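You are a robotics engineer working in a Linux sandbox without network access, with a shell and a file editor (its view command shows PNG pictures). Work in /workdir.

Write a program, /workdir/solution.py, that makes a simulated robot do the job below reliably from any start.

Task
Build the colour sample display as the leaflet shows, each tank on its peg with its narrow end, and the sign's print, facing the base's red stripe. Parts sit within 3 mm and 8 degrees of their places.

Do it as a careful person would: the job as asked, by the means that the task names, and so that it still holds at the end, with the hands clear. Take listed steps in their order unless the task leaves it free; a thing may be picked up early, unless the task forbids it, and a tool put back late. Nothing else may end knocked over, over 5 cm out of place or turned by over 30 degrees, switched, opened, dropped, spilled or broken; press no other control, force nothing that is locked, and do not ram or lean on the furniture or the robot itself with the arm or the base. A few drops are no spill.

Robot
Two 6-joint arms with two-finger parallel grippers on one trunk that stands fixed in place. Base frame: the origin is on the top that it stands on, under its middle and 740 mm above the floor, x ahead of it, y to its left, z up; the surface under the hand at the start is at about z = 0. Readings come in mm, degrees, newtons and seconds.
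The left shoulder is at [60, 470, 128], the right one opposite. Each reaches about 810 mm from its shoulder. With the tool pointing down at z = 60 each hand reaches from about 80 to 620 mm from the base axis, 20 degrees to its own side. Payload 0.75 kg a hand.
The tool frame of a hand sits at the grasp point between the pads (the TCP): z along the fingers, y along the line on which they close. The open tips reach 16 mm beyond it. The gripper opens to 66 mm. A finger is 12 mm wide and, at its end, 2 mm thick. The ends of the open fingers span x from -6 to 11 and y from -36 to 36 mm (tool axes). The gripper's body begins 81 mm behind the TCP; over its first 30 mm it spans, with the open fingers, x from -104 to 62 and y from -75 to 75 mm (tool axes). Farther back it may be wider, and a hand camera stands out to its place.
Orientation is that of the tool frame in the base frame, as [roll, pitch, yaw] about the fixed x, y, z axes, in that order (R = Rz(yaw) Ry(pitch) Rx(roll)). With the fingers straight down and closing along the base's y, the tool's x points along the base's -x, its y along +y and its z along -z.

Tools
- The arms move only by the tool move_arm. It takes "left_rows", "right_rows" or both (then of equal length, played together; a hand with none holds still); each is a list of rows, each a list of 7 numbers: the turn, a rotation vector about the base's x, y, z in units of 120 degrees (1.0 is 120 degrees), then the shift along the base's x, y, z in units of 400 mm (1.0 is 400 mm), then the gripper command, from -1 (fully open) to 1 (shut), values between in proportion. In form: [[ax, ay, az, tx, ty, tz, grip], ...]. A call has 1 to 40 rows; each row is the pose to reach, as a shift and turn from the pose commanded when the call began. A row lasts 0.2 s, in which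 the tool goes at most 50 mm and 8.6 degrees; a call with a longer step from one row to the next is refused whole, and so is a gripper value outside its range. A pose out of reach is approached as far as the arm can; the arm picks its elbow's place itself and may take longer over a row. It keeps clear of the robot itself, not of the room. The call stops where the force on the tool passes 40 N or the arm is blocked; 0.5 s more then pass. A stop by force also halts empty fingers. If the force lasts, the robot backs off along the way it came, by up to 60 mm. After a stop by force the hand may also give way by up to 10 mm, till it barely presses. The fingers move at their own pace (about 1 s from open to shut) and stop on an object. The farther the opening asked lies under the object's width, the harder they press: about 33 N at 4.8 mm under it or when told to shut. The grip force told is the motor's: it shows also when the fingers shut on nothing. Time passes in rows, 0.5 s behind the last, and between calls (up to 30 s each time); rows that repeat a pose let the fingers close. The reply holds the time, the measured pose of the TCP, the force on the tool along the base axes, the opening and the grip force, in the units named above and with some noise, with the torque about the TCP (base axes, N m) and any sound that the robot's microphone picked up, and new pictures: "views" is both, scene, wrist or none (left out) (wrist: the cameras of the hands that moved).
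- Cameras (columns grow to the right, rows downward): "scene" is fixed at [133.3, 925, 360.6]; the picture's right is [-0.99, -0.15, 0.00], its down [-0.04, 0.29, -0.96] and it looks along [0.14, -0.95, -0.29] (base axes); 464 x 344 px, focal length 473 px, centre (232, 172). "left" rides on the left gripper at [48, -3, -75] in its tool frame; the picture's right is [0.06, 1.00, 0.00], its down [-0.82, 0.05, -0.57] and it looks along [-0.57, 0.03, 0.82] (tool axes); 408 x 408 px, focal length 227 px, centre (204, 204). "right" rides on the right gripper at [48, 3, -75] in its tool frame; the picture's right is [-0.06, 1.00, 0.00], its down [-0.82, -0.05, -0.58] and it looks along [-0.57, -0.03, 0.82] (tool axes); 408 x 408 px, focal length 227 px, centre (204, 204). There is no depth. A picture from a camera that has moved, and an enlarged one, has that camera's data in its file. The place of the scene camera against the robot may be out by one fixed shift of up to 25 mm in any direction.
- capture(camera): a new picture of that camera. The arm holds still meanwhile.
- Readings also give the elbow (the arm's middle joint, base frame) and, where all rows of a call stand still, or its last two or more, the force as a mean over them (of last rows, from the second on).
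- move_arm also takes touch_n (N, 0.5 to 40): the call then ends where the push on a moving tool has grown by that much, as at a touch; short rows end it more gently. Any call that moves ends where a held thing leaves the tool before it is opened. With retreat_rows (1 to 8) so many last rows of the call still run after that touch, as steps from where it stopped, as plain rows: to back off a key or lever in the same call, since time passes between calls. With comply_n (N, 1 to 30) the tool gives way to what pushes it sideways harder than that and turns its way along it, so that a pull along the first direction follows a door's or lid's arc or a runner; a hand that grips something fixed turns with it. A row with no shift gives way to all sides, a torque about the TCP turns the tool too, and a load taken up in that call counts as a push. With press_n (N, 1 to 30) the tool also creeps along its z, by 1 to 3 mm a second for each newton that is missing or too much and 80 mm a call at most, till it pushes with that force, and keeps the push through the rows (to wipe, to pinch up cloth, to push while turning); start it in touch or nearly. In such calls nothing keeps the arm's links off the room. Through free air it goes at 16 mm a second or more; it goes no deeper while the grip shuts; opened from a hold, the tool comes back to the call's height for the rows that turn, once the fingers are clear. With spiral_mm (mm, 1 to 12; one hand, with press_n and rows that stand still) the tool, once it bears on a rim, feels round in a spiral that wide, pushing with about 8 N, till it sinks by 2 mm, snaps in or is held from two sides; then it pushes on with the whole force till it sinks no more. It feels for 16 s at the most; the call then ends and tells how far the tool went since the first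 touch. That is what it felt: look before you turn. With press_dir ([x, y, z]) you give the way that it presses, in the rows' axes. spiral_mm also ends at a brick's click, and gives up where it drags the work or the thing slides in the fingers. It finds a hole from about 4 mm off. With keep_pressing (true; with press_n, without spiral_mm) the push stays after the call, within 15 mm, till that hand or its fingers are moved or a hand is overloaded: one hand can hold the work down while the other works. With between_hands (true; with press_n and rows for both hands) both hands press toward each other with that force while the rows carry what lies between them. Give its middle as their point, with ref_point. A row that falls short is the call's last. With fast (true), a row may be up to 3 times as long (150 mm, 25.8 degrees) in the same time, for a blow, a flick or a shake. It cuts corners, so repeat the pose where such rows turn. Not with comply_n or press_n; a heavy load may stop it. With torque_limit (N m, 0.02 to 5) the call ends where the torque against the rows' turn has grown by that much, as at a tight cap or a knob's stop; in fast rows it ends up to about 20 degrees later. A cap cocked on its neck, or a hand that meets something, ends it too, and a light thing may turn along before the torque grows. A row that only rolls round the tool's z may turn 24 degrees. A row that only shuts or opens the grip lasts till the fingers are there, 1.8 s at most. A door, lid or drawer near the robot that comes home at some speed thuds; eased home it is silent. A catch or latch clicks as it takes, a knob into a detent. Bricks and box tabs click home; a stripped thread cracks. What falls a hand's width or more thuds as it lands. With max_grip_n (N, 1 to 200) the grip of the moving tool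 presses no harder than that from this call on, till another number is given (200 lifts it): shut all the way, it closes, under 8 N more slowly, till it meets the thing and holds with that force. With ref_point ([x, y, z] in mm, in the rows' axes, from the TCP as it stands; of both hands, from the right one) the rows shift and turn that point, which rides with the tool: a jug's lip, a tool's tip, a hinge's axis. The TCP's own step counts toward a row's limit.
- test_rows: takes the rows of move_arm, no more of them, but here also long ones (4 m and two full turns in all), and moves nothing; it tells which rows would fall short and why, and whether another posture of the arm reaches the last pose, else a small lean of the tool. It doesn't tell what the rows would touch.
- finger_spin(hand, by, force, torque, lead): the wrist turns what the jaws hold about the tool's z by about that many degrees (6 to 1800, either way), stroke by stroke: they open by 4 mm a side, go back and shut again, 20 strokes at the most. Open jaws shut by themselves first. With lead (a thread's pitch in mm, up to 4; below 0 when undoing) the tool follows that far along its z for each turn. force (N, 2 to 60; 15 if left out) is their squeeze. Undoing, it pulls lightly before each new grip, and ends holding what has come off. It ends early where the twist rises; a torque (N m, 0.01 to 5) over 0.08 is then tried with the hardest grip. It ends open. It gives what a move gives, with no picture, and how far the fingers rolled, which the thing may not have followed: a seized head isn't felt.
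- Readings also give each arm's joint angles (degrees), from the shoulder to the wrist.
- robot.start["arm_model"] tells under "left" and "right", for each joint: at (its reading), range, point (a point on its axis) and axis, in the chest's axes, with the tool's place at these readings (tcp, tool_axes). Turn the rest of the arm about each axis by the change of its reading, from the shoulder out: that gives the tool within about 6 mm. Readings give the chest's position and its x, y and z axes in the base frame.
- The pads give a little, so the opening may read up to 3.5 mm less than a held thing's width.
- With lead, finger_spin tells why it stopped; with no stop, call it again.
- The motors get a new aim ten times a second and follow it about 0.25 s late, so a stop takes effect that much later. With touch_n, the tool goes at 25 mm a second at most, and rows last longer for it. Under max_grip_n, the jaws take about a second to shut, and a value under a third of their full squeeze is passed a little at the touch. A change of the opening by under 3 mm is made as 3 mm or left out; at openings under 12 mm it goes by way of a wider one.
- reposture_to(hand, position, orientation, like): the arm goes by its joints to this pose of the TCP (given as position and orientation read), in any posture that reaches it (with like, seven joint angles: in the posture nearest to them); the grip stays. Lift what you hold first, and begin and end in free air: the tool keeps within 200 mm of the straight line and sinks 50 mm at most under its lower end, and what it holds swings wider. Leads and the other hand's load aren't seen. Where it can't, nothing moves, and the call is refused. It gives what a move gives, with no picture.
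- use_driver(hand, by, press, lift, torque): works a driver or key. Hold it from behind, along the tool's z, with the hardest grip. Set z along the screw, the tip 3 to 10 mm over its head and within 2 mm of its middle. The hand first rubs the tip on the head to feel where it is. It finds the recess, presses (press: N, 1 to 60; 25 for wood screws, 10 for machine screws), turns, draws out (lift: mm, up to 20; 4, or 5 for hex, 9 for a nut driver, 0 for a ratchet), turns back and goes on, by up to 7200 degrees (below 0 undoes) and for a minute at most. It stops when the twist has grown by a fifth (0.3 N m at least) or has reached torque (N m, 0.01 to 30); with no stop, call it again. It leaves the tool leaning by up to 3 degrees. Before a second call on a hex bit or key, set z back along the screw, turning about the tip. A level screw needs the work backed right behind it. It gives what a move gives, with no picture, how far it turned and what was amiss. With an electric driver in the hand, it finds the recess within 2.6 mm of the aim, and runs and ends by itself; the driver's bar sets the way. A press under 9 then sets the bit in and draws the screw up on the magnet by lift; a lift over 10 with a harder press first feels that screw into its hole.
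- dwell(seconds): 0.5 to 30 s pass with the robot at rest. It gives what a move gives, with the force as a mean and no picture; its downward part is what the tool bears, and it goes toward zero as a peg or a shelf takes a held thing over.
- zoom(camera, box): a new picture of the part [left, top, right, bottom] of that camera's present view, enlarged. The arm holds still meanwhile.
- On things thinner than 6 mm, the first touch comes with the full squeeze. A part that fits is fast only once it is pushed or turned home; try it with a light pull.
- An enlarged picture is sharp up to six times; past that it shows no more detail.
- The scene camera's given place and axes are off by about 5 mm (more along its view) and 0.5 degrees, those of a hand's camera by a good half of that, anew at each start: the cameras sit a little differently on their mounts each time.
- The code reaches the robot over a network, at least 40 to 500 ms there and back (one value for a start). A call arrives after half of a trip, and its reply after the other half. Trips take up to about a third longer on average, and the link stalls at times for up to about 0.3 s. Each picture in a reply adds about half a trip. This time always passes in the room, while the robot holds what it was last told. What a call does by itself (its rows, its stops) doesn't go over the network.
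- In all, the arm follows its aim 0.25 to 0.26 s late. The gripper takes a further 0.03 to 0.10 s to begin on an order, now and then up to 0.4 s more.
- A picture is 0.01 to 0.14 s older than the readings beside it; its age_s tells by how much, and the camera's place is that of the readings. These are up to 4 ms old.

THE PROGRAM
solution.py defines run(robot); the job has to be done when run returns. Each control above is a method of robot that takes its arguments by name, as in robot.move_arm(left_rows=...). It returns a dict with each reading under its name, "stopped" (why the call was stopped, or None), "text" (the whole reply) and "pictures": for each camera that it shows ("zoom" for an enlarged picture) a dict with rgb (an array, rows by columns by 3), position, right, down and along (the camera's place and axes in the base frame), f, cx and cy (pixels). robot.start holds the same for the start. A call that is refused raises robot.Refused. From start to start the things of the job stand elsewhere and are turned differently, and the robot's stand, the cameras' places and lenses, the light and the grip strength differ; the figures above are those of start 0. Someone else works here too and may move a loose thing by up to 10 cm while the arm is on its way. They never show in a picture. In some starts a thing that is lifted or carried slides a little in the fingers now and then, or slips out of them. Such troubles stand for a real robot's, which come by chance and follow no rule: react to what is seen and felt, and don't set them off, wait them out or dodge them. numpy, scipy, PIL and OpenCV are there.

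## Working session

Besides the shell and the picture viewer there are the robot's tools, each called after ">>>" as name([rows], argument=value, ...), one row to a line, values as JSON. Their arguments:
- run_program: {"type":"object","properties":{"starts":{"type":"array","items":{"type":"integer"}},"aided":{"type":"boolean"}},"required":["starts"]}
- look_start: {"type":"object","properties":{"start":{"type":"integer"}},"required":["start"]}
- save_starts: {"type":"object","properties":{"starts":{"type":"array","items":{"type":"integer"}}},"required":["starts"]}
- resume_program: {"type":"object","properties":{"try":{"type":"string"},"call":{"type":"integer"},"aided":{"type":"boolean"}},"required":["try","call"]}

Start 0 reads:
time: 0.0
left_position: [287.5, 4.4, 211.5]
left_orientation: [178.8, -0.6, 179.6]
left_wrist_force: [0.6, -0.5, 0.2]
left_torque: [0.04, -0.02, 0.03]
left_opening: 65.9
left_grip_force: 0.0
left_joint angles: [63.9, 39.5, 0.0, 33.1, 0.1, 108.7, 63.5]
left_elbow: [163.9, 256.9, 322.0]
right_position: [318.2, -327.7, 253.1]
right_orientation: [-179.6, -0.9, -179.9]
right_wrist_force: [-0.7, -0.3, 0.9]
right_torque: [-0.02, 0.03, -0.03]
right_opening: 65.9
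right_grip_force: 0.0
right_joint angles: [28.8, -11.5, 0.0, 97.9, 0.1, 94.6, 28.7]
right_elbow: [59.0, -471.0, 434.0]
chest position: [0.1, -0.1, 127.9]
chest axes: [[1.0, 0.0004, 0.0], [-0.0004, 1.0, 0.0], [0.0, 0.0, 1.0]]
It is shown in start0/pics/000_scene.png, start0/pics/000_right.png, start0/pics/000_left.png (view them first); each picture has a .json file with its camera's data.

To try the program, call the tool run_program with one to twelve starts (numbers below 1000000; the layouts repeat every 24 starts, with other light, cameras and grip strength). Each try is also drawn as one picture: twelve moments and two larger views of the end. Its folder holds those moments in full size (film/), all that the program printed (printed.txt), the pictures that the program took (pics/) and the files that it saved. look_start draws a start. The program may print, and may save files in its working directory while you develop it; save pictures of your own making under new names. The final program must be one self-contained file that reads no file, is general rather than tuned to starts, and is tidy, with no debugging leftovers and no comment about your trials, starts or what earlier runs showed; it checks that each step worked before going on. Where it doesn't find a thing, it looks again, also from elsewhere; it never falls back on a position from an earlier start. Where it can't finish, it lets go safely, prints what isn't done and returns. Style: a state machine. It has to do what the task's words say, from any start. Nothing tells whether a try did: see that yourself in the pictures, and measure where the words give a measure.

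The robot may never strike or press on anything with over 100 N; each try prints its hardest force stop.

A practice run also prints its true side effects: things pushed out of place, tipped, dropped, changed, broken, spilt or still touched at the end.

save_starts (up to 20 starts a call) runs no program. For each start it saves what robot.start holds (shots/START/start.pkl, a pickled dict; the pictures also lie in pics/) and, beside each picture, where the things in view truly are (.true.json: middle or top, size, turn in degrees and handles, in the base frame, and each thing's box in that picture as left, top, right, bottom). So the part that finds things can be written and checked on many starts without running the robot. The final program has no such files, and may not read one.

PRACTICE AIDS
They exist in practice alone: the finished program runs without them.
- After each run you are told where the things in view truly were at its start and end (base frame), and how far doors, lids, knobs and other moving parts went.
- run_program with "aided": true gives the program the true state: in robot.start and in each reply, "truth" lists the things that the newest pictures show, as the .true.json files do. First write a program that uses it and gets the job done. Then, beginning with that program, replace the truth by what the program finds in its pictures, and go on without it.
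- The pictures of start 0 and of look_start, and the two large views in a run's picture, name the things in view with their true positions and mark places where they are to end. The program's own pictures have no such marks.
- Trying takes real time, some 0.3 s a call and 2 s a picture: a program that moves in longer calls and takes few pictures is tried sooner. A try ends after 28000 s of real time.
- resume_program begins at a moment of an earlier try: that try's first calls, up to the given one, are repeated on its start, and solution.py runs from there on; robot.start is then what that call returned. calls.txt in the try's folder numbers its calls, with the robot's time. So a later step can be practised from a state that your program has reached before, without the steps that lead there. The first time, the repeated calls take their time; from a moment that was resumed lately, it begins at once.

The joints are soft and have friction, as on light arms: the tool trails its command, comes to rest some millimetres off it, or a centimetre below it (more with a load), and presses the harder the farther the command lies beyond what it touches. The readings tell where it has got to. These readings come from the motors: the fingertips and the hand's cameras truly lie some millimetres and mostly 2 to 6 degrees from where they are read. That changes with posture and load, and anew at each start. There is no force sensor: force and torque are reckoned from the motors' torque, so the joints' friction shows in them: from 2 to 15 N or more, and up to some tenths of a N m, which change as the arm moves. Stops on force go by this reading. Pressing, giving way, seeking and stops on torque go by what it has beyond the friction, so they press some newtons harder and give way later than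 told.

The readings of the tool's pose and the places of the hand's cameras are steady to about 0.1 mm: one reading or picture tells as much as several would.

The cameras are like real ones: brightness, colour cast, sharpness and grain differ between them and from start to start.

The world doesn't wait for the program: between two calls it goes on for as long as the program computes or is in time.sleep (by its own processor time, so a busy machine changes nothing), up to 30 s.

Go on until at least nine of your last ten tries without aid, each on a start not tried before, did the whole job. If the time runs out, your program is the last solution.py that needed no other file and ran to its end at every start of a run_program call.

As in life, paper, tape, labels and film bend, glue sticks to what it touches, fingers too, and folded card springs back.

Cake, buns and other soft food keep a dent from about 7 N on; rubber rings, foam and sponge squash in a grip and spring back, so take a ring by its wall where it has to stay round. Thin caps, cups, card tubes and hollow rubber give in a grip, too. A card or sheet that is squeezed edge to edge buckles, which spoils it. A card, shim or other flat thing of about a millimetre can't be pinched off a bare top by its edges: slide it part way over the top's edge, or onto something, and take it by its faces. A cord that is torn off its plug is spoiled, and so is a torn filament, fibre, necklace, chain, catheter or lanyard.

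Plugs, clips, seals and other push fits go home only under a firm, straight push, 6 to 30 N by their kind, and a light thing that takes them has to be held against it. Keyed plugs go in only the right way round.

```bash
cd /workdir; ls -laR . | head -50; cat start0/pics/*.json; nproc; free -g; python3 --version
```

```text
.:
total 16
drwxr-xr-x  4 agent agent 4096 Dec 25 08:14 .
drwxr-xr-x 22 root  root  4096 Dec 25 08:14 ..
drwxr-xr-x  2 agent agent 4096 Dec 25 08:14 pics
drwxr-xr-x  3 agent agent 4096 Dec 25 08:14 start0

./pics:
total 8
drwxr-xr-x 2 agent agent 4096 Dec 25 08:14 .
drwxr-xr-x 4 agent agent 4096 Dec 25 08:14 ..

./start0:
total 12
drwxr-xr-x 3 agent agent 4096 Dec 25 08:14 .
drwxr-xr-x 4 agent agent 4096 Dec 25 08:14 ..
drwxr-xr-x 2 agent agent 4096 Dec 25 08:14 pics

./start0/pics:
total 676
drwxr-xr-x 2 agent agent   4096 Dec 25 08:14 .
drwxr-xr-x 3 agent agent   4096 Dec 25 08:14 ..
-rw-r--r-- 1 agent agent    194 Jan  1  1970 000_left.json
-rw-r--r-- 1 agent agent 218281 Jan  1  1970 000_left.png
-rw-r--r-- 1 agent agent    198 Jan  1  1970 000_right.json
-rw-r--r-- 1 agent agent 200372 Jan  1  1970 000_right.png
-rw-r--r-- 1 agent agent    196 Jan  1  1970 000_scene.json
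-rw-r--r-- 1 agent agent 245915 Jan  1  1970 000_scene.png
{"position": [240.8, -0.3, 285.9], "right": [-0.0532, 0.9984, 0.0196], "down": [0.8221, 0.0327, 0.5683], "along": [0.5668, 0.0464, -0.8226], "f": 226.7, "cx": 204.0, "cy": 204.0, "age_s": 0.052}{"position": [271.3, -323.9, 329.1], "right": [0.0569, 0.9983, -0.0095], "down": [0.8249, -0.0417, 0.5638], "along": [0.5624, -0.0399, -0.8259], "f": 226.7, "cx": 204.0, "cy": 204.0, "age_s": 0.053}{"position": [133.3, 925.0, 360.6], "right": [-0.9887, -0.1502, 0.0], "down": [-0.0439, 0.2892, -0.9563], "along": [0.1436, -0.9454, -0.2925], "f": 472.6, "cx": 232.0, "cy": 172.0, "age_s": 0.103}2
               total        used        free      shared  buff/cache   available
Mem:               3           0           3           0           0           3
Swap:              0           0           0
Python 3.13.15
```

View /workdir/start0/pics/000_scene.png

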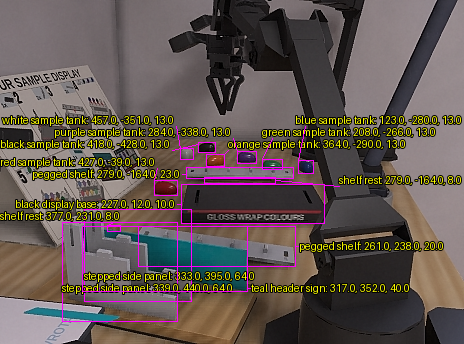

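View /workdir/start0/pics/000_right.png

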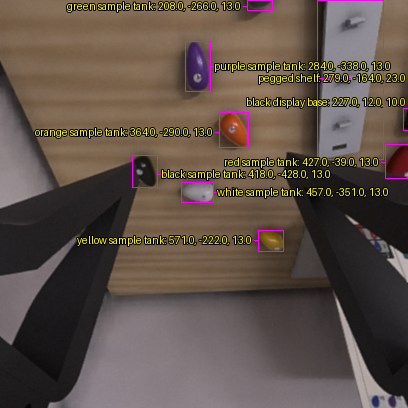

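View /workdir/start0/pics/000_left.png

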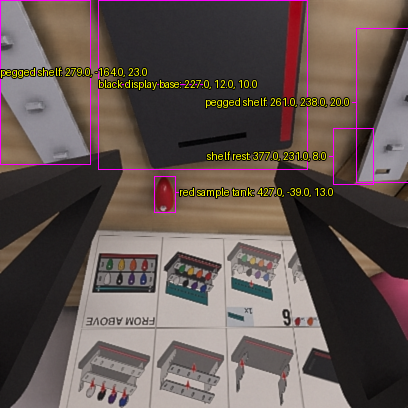

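>>> save_starts(starts=[0,1,2,3,4,5,6,7,8,9,10,11,12,13,14,15,16,17,18,19])

```text
shots/0: start.pkl, pics/000_scene.true.json, pics/000_right.true.json, pics/000_left.true.json
shots/1: start.pkl, pics/000_scene.true.json, pics/000_right.true.json, pics/000_left.true.json
shots/2: start.pkl, pics/000_scene.true.json, pics/000_right.true.json, pics/000_left.true.json
shots/3: start.pkl, pics/000_scene.true.json, pics/000_right.true.json, pics/000_left.true.json
shots/4: start.pkl, pics/000_scene.true.json, pics/000_right.true.json, pics/000_left.true.json
shots/5: start.pkl, pics/000_scene.true.json, pics/000_right.true.json, pics/000_left.true.json
shots/6: start.pkl, pics/000_scene.true.json, pics/000_right.true.json, pics/000_left.true.json
shots/7: start.pkl, pics/000_scene.true.json, pics/000_right.true.json, pics/000_left.true.json
shots/8: start.pkl, pics/000_scene.true.json, pics/000_right.true.json, pics/000_left.true.json
shots/9: start.pkl, pics/000_scene.true.json, pics/000_right.true.json, pics/000_left.true.json
shots/10: start.pkl, pics/000_scene.true.json, pics/000_right.true.json, pics/000_left.true.json
shots/11: start.pkl, pics/000_scene.true.json, pics/000_right.true.json, pics/000_left.true.json
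shots/12: start.pkl, pics/000_scene.true.json, pics/000_right.true.json, pics/000_left.true.json
shots/13: start.pkl, pics/000_scene.true.json, pics/000_right.true.json, pics/000_left.true.json
shots/14: start.pkl, pics/000_scene.true.json, pics/000_right.true.json, pics/000_left.true.json
shots/15: start.pkl, pics/000_scene.true.json, pics/000_right.true.json, pics/000_left.true.json
shots/16: start.pkl, pics/000_scene.true.json, pics/000_right.true.json, pics/000_left.true.json
shots/17: start.pkl, pics/000_scene.true.json, pics/000_right.true.json, pics/000_left.true.json
shots/18: start.pkl, pics/000_scene.true.json, pics/000_right.true.json, pics/000_left.true.json
shots/19: start.pkl, pics/000_scene.true.json, pics/000_right.true.json, pics/000_left.true.json
```

>>> look_start(start=1)

```text
time: 0.0
left_position: [351.9, 26.2, 210.4]
left_orientation: [178.9, -0.7, 179.6]
left_wrist_force: [0.1, -1.2, 1.0]
left_torque: [-0.01, 0.03, 0.02]
left_opening: 66.1
left_grip_force: 0.0
left_joint angles: [56.7, 49.1, 0.0, 15.0, 0.0, 117.2, 56.2]
left_elbow: [206.1, 248.1, 279.1]
right_position: [392.8, -379.2, 259.0]
right_orientation: [-179.7, -1.1, -179.9]
right_wrist_force: [0.5, 0.7, 0.0]
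right_torque: [-0.01, -0.03, 0.02]
right_opening: 66.1
right_grip_force: 0.0
right_joint angles: [15.3, -1.7, 0.0, 86.2, 0.0, 96.7, 15.1]
right_elbow: [109.0, -456.9, 430.1]
chest position: [-0.1, -0.1, 128.0]
chest axes: [[1.0, 0.0, 0.0], [0.0, 1.0, 0.0], [0.0, 0.0, 1.0]]
pictures: runs/002_start1/pics/000_scene.png, runs/002_start1/pics/000_right.png, runs/002_start1/pics/000_left.png
```

```bash
cd /workdir; ls -R shots/0 runs; for c in scene left right; do echo $c; cat shots/0/pics/000_$c.true.json; echo; done; python3 -c "
import pickle
s=pickle.load(open('shots/0/start.pkl','rb'))
for k,v in s.items():
    if k=='pictures':
        for c,p in v.items(): print(c,{a:(b.shape if a=='rgb' else b) for a,b in p.items()})
    else: print(k,repr(v))
"; pip list 2>/dev/null
```

```text
runs:
002_start1

runs/002_start1:
pics

runs/002_start1/pics:
000_left.json
000_left.png
000_right.json
000_right.png
000_scene.json
000_scene.png

shots/0:
pics
start.pkl

shots/0/pics:
000_left.json
000_left.png
000_left.true.json
000_right.json
000_right.png
000_right.true.json
000_scene.json
000_scene.png
000_scene.true.json
scene
{"time_s": 0.0, "things": [{"name": "black display base", "centre": [227.0, 12.0, 10.0], "size": [280.0, 176.0, 20.0], "yaw": -170.0, "tilt": 0, "foot_top_z": [0.0, 20.0], "box": [181, 184, 324, 223]}, {"name": "stepped side panel", "centre": [333.0, 395.0, 64.0], "size": [6.0, 146.0, 117.0], "yaw": -98.0, "tilt": 0, "foot_top_z": [5.0, 122.0], "box": [84, 209, 191, 301]}, {"name": "stepped side panel", "centre": [339.0, 440.0, 64.0], "size": [6.0, 146.0, 117.0], "yaw": -98.0, "tilt": 0, "foot_top_z": [5.0, 122.0], "box": [62, 222, 177, 321]}, {"name": "pegged shelf", "centre": [261.0, 238.0, 20.0], "size": [254.0, 56.0, 14.0], "yaw": 4.0, "tilt": 6, "foot_top_z":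 [0.0, 40.0], "box": [138, 226, 295, 266]}, {"name": "pegged shelf", "centre": [279.0, -164.0, 23.0], "size": [254.0, 56.0, 14.0], "yaw": 9.0, "tilt": 0, "foot_top_z": [16.0, 31.0], "box": [186, 167, 293, 178]}, {"name": "red sample tank", "centre": [427.0, -39.0, 13.0], "size": [29.0, 52.0, 27.0], "yaw": -91.0, "tilt": 0, "foot_top_z": [0.0, 27.0], "box": [154, 180, 177, 195]}, {"name": "orange sample tank", "centre": [364.0, -290.0, 13.0], "size": [29.0, 52.0, 27.0], "yaw": 129.0, "tilt": 0, "foot_top_z": [0.0, 27.0], "box": [206, 154, 224, 166]}, {"name": "yellow sample tank", "centre": [571.0, -222.0, 13.0], "size": [29.0, 52.0, 27.0], "yaw": -38.0, "tilt": 0, "foot_top_z": [0.0, 27.0]}, {"name": "green sample tank", "centre": [208.0, -266.0, 13.0], "size": [29.0, 52.0, 27.0], "yaw": -85.0, "tilt": 0, "foot_top_z": [0.0, 27.0], "box": [262, 159, 282, 169]}, {"name": "blue sample tank", "centre": [123.0, -280.0, 13.0], "size": [29.0, 52.0, 27.0], "yaw": 34.0, "tilt": 0, "foot_top_z": [0.0, 27.0], "box": [298, 160, 313, 173]}, {"name": "purple sample tank", "centre": [284.0, -338.0, 13.0], "size": [29.0, 52.0, 27.0], "yaw": -86.0, "tilt": 0, "foot_top_z": [0.0, 27.0], "box": [237, 151, 256, 163]}, {"name": "black sample tank", "centre": [418.0, -428.0, 13.0], "size": [29.0, 52.0, 27.0], "yaw": 107.0, "tilt": 0, "foot_top_z": [0.0, 27.0], "box": [198, 142, 215, 152]}, {"name": "white sample tank", "centre": [457.0, -351.0, 13.0], "size": [29.0, 52.0, 27.0], "yaw": -11.0, "tilt": 0, "foot_top_z": [0.0, 27.0], "box": [180, 148, 193, 159]}, {"name": "teal header sign", "centre": [317.0, 352.0, 40.0], "size": [250.0, 3.0, 72.0], "yaw": -8.0, "tilt": 0, "foot_top_z": [4.0, 76.0], "box": [82, 226, 247, 291]}, {"name": "shelf rest", "centre": [279.0, -164.0, 8.0], "size": [170.0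, 36.0, 16.0], "yaw": 9.0, "tilt": 0, "foot_top_z": [0.0, 16.0], "box": [204, 177, 275, 183]}, {"name": "shelf rest", "centre": [377.0, 231.0, 8.0], "size": [170.0, 36.0, 16.0], "yaw": -19.0, "tilt": 0, "foot_top_z": [0.0, 16.0], "box": [107, 225, 120, 231]}]}
left
{"time_s": 0.0, "things": [{"name": "black display base", "centre": [227.0, 12.0, 10.0], "size": [280.0, 176.0, 20.0], "yaw": -170.0, "tilt": 0, "foot_top_z": [0.0, 20.0], "box": [98, 0, 307, 169]}, {"name": "stepped side panel", "centre": [333.0, 395.0, 64.0], "size": [6.0, 146.0, 117.0], "yaw": -98.0, "tilt": 0, "foot_top_z": [5.0, 122.0]}, {"name": "stepped side panel", "centre": [339.0, 440.0, 64.0], "size": [6.0, 146.0, 117.0], "yaw": -98.0, "tilt": 0, "foot_top_z": [5.0, 122.0]}, {"name": "pegged shelf", "centre": [261.0, 238.0, 20.0], "size": [254.0, 56.0, 14.0], "yaw": 4.0, "tilt": 6, "foot_top_z": [0.0, 40.0], "box": [356, 28, 408, 182]}, {"name": "pegged shelf", "centre": [279.0, -164.0, 23.0], "size": [254.0, 56.0, 14.0], "yaw": 9.0, "tilt": 0, "foot_top_z": [16.0, 31.0], "box": [0, 0, 90, 164]}, {"name": "red sample tank", "centre": [427.0, -39.0, 13.0], "size": [29.0, 52.0, 27.0], "yaw": -91.0, "tilt": 0, "foot_top_z": [0.0, 27.0], "box": [154, 176, 175, 212]}, {"name": "orange sample tank", "centre": [364.0, -290.0, 13.0], "size": [29.0, 52.0, 27.0], "yaw": 129.0, "tilt": 0, "foot_top_z": [0.0, 27.0]}, {"name": "yellow sample tank", "centre": [571.0, -222.0, 13.0], "size": [29.0, 52.0, 27.0], "yaw": -38.0, "tilt": 0, "foot_top_z": [0.0, 27.0]}, {"name": "green sample tank", "centre": [208.0, -266.0, 13.0], "size": [29.0, 52.0, 27.0], "yaw": -85.0, "tilt": 0, "foot_top_z": [0.0, 27.0]}, {"name": "blue sample tank", "centre": [123.0, -280.0, 13.0], "size": [29.0, 52.0, 27.0], "yaw": 34.0, "tilt": 0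, "foot_top_z": [0.0, 27.0]}, {"name": "purple sample tank", "centre": [284.0, -338.0, 13.0], "size": [29.0, 52.0, 27.0], "yaw": -86.0, "tilt": 0, "foot_top_z": [0.0, 27.0]}, {"name": "black sample tank", "centre": [418.0, -428.0, 13.0], "size": [29.0, 52.0, 27.0], "yaw": 107.0, "tilt": 0, "foot_top_z": [0.0, 27.0]}, {"name": "white sample tank", "centre": [457.0, -351.0, 13.0], "size": [29.0, 52.0, 27.0], "yaw": -11.0, "tilt": 0, "foot_top_z": [0.0, 27.0]}, {"name": "teal header sign", "centre": [317.0, 352.0, 40.0], "size": [250.0, 3.0, 72.0], "yaw": -8.0, "tilt": 0, "foot_top_z": [4.0, 76.0]}, {"name": "shelf rest", "centre": [279.0, -164.0, 8.0], "size": [170.0, 36.0, 16.0], "yaw": 9.0, "tilt": 0, "foot_top_z": [0.0, 16.0]}, {"name": "shelf rest", "centre": [377.0, 231.0, 8.0], "size": [170.0, 36.0, 16.0], "yaw": -19.0, "tilt": 0, "foot_top_z": [0.0, 16.0], "box": [333, 128, 373, 184]}]}
right
{"time_s": 0.0, "things": [{"name": "black display base", "centre": [227.0, 12.0, 10.0], "size": [280.0, 176.0, 20.0], "yaw": -170.0, "tilt": 0, "foot_top_z": [0.0, 20.0], "box": [403, 108, 408, 130]}, {"name": "stepped side panel", "centre": [333.0, 395.0, 64.0], "size": [6.0, 146.0, 117.0], "yaw": -98.0, "tilt": 0, "foot_top_z": [5.0, 122.0]}, {"name": "stepped side panel", "centre": [339.0, 440.0, 64.0], "size": [6.0, 146.0, 117.0], "yaw": -98.0, "tilt": 0, "foot_top_z": [5.0, 122.0]}, {"name": "pegged shelf", "centre": [261.0, 238.0, 20.0], "size": [254.0, 56.0, 14.0], "yaw": 4.0, "tilt": 6, "foot_top_z": [0.0, 40.0]}, {"name": "pegged shelf", "centre": [279.0, -164.0, 23.0], "size": [254.0, 56.0, 14.0], "yaw": 9.0, "tilt": 0, "foot_top_z": [16.0, 31.0], "box": [317, 0, 383, 159]}, {"name": "red sample tank", "centre": [427.0, -39.0, 13.0], "size": [29.0, 52.0, 27.0], "yaw":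 -91.0, "tilt": 0, "foot_top_z": [0.0, 27.0], "box": [385, 144, 408, 178]}, {"name": "orange sample tank", "centre": [364.0, -290.0, 13.0], "size": [29.0, 52.0, 27.0], "yaw": 129.0, "tilt": 0, "foot_top_z": [0.0, 27.0], "box": [219, 112, 248, 147]}, {"name": "yellow sample tank", "centre": [571.0, -222.0, 13.0], "size": [29.0, 52.0, 27.0], "yaw": -38.0, "tilt": 0, "foot_top_z": [0.0, 27.0], "box": [258, 230, 283, 251]}, {"name": "green sample tank", "centre": [208.0, -266.0, 13.0], "size": [29.0, 52.0, 27.0], "yaw": -85.0, "tilt": 0, "foot_top_z": [0.0, 27.0], "box": [247, 0, 272, 10]}, {"name": "blue sample tank", "centre": [123.0, -280.0, 13.0], "size": [29.0, 52.0, 27.0], "yaw": 34.0, "tilt": 0, "foot_top_z": [0.0, 27.0]}, {"name": "purple sample tank", "centre": [284.0, -338.0, 13.0], "size": [29.0, 52.0, 27.0], "yaw": -86.0, "tilt": 0, "foot_top_z": [0.0, 27.0], "box": [185, 41, 210, 91]}, {"name": "black sample tank", "centre": [418.0, -428.0, 13.0], "size": [29.0, 52.0, 27.0], "yaw": 107.0, "tilt": 0, "foot_top_z": [0.0, 27.0], "box": [132, 155, 157, 187]}, {"name": "white sample tank", "centre": [457.0, -351.0, 13.0], "size": [29.0, 52.0, 27.0], "yaw": -11.0, "tilt": 0, "foot_top_z": [0.0, 27.0], "box": [181, 182, 213, 202]}, {"name": "teal header sign", "centre": [317.0, 352.0, 40.0], "size": [250.0, 3.0, 72.0], "yaw": -8.0, "tilt": 0, "foot_top_z": [4.0, 76.0]}, {"name": "shelf rest", "centre": [279.0, -164.0, 8.0], "size": [170.0, 36.0, 16.0], "yaw": 9.0, "tilt": 0, "foot_top_z": [0.0, 16.0]}, {"name": "shelf rest", "centre": [377.0, 231.0, 8.0], "size": [170.0, 36.0, 16.0], "yaw": -19.0, "tilt": 0, "foot_top_z": [0.0, 16.0]}]}
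stopped None
text 'time: 0.0\nleft_position: [287.5, 4.4, 211.5]\nleft_orientation: [178.8, -0.6, 179.6]\nleft_wrist_force: [0.6, -0.5, 0.2]\nleft_torque: [0.04, -0.02, 0.03]\nleft_opening: 65.9\nleft_grip_force: 0.0\nleft_joint angles: [63.9, 39.5, 0.0, 33.1, 0.1, 108.7, 63.5]\nleft_elbow: [163.9, 256.9, 322.0]\nright_position: [318.2, -327.7, 253.1]\nright_orientation: [-179.6, -0.9, -179.9]\nright_wrist_force: [-0.7, -0.3, 0.9]\nright_torque: [-0.02, 0.03, -0.03]\nright_opening: 65.9\nright_grip_force: 0.0\nright_joint angles: [28.8, -11.5, 0.0, 97.9, 0.1, 94.6, 28.7]\nright_elbow: [59.0, -471.0, 434.0]\nchest position: [0.1, -0.1, 127.9]\nchest axes: [[1.0, 0.0004, 0.0], [-0.0004, 1.0, 0.0], [0.0, 0.0, 1.0]]'
time 0.0
left_position [287.5, 4.4, 211.5]
left_orientation [178.8, -0.6, 179.6]
left_wrist_force [0.6, -0.5, 0.2]
left_torque [0.04, -0.02, 0.03]
left_opening 65.9
left_grip_force 0.0
left_joint angles [63.9, 39.5, 0.0, 33.1, 0.1, 108.7, 63.5]
left_elbow [163.9, 256.9, 322.0]
right_position [318.2, -327.7, 253.1]
right_orientation [-179.6, -0.9, -179.9]
right_wrist_force [-0.7, -0.3, 0.9]
right_torque [-0.02, 0.03, -0.03]
right_opening 65.9
right_grip_force 0.0
right_joint angles [28.8, -11.5, 0.0, 97.9, 0.1, 94.6, 28.7]
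right_elbow [59.0, -471.0, 434.0]
chest position [0.1, -0.1, 127.9]
chest axes [[1.0, 0.0004, 0.0], [-0.0004, 1.0, 0.0], [0.0, 0.0, 1.0]]
scene {'position': array([133.3, 925. , 360.6]), 'right': array([-0.9887, -0.1502,  0.    ]), 'down': array([-0.0439,  0.2892, -0.9563]), 'along': array([ 0.1436, -0.9454, -0.2925]), 'f': 472.6, 'cx': 232.0, 'cy': 172.0, 'age_s': 0.103, 'rgb': (344, 464, 3)}
right {'position': array([ 271.3, -323.9,  329.1]), 'right': array([ 0.0569,  0.9983, -0.0095]), 'down': array([ 0.8249, -0.0417,  0.5638]), 'along': array([ 0.5624, -0.0399, -0.8259]), 'f': 226.7, 'cx': 204.0, 'cy': 204.0, 'age_s': 0.053, 'rgb': (408, 408, 3)}
left {'position': array([240.8,  -0.3, 285.9]), 'right': array([-0.0532,  0.9984,  0.0196]), 'down': array([0.8221, 0.0327, 0.5683]), 'along': array([ 0.5668,  0.0464, -0.8226]), 'f': 226.7, 'cx': 204.0, 'cy': 204.0, 'age_s': 0.052, 'rgb': (408, 408, 3)}
arm_model {'left': {'at': [63.94, 39.48, 0.0, 33.14, 0.07, 108.7, 63.5], 'range': [[-175.0, 175.0], [-104.0, 70.0], [0.0, 0.0], [2.0, 178.0], [-175.0, 175.0], [-105.0, 126.0], [-175.0, 175.0]], 'point': [[60.0, 470.0, -48.0], [60.0, 470.0, 0.0], [60.0, 470.0, 0.0], [164.0, 257.4, 193.7], [247.9, 85.9, 253.4], [289.8, 0.2, 283.3], [288.6, 2.3, 178.6]], 'axis': [[0.0, 0.0, -1.0], [0.8983, 0.4394, 0.0], [0.0, 0.0, 0.0], [0.8983, 0.4394, 0.0], [-0.4193, 0.8573, -0.2986], [0.8985, 0.439, -0.0012], [0.0112, -0.0202, 0.9997]], 'slides': [False, False, False, False, False, False, False], 'tcp': [287.6, 4.2, 83.6], 'tool_axes': [[-0.9999, 0.0071, 0.0105], [0.0074, 0.9998, 0.0201], [-0.0104, 0.0202, -0.9997]]}, 'right': {'at': [28.82, -11.47, 0.0, 97.85, 0.06, 94.65, 28.66], 'range': [[-175.0, 175.0], [-104.0, 70.0], [0.0, 0.0], [2.0, 178.0], [-175.0, 175.0], [-105.0, 126.0], [-175.0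, 175.0]], 'point': [[60.0, -470.0, -48.0], [60.0, -470.0, 0.0], [60.0, -470.0, 0.0], [58.9, -470.6, 305.9], [233.7, -374.4, 318.5], [321.2, -326.3, 324.8], [319.5, -327.1, 220.1]], 'axis': [[0.0, 0.0, 1.0], [-0.4821, 0.8761, 0.0], [0.0, 0.0, 0.0], [-0.4821, 0.8761, 0.0], [0.8744, 0.4811, 0.0631], [-0.4822, 0.8761, 0.001], [-0.0162, -0.0078, -0.9998]], 'slides': [False, False, False, False, False, False, False], 'tcp': [318.0, -327.8, 125.1], 'tool_axes': [[-0.9999, -0.002, 0.0154], [-0.0021, 1.0, -0.0078], [-0.0154, -0.0078, -0.9999]]}}
```

View /workdir/runs/002_start1/pics/000_scene.png

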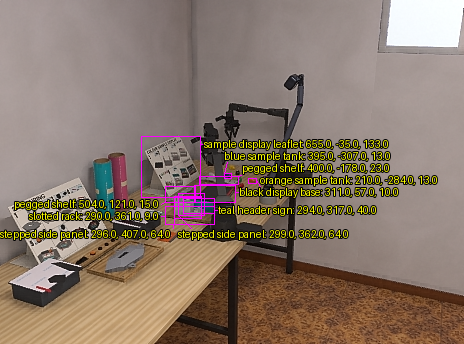

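>>> save_starts(starts=[20,21,22,23,24,25,26,27,28,29,30,31,32,33,34,35,36,37,38,39])

```text
shots/20: start.pkl, pics/000_scene.true.json, pics/000_right.true.json, pics/000_left.true.json
shots/21: start.pkl, pics/000_scene.true.json, pics/000_right.true.json, pics/000_left.true.json
shots/22: start.pkl, pics/000_scene.true.json, pics/000_right.true.json, pics/000_left.true.json
shots/23: start.pkl, pics/000_scene.true.json, pics/000_right.true.json, pics/000_left.true.json
shots/24: start.pkl, pics/000_scene.true.json, pics/000_right.true.json, pics/000_left.true.json
shots/25: start.pkl, pics/000_scene.true.json, pics/000_right.true.json, pics/000_left.true.json
shots/26: start.pkl, pics/000_scene.true.json, pics/000_right.true.json, pics/000_left.true.json
shots/27: start.pkl, pics/000_scene.true.json, pics/000_right.true.json, pics/000_left.true.json
shots/28: start.pkl, pics/000_scene.true.json, pics/000_right.true.json, pics/000_left.true.json
shots/29: start.pkl, pics/000_scene.true.json, pics/000_right.true.json, pics/000_left.true.json
shots/30: start.pkl, pics/000_scene.true.json, pics/000_right.true.json, pics/000_left.true.json
shots/31: start.pkl, pics/000_scene.true.json, pics/000_right.true.json, pics/000_left.true.json
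shots/32: start.pkl, pics/000_scene.true.json, pics/000_right.true.json, pics/000_left.true.json
shots/33: start.pkl, pics/000_scene.true.json, pics/000_right.true.json, pics/000_left.true.json
shots/34: start.pkl, pics/000_scene.true.json, pics/000_right.true.json, pics/000_left.true.json
shots/35: start.pkl, pics/000_scene.true.json, pics/000_right.true.json, pics/000_left.true.json
shots/36: start.pkl, pics/000_scene.true.json, pics/000_right.true.json, pics/000_left.true.json
shots/37: start.pkl, pics/000_scene.true.json, pics/000_right.true.json, pics/000_left.true.json
shots/38: start.pkl, pics/000_scene.true.json, pics/000_right.true.json, pics/000_left.true.json
shots/39: start.pkl, pics/000_scene.true.json, pics/000_right.true.json, pics/000_left.true.json
```

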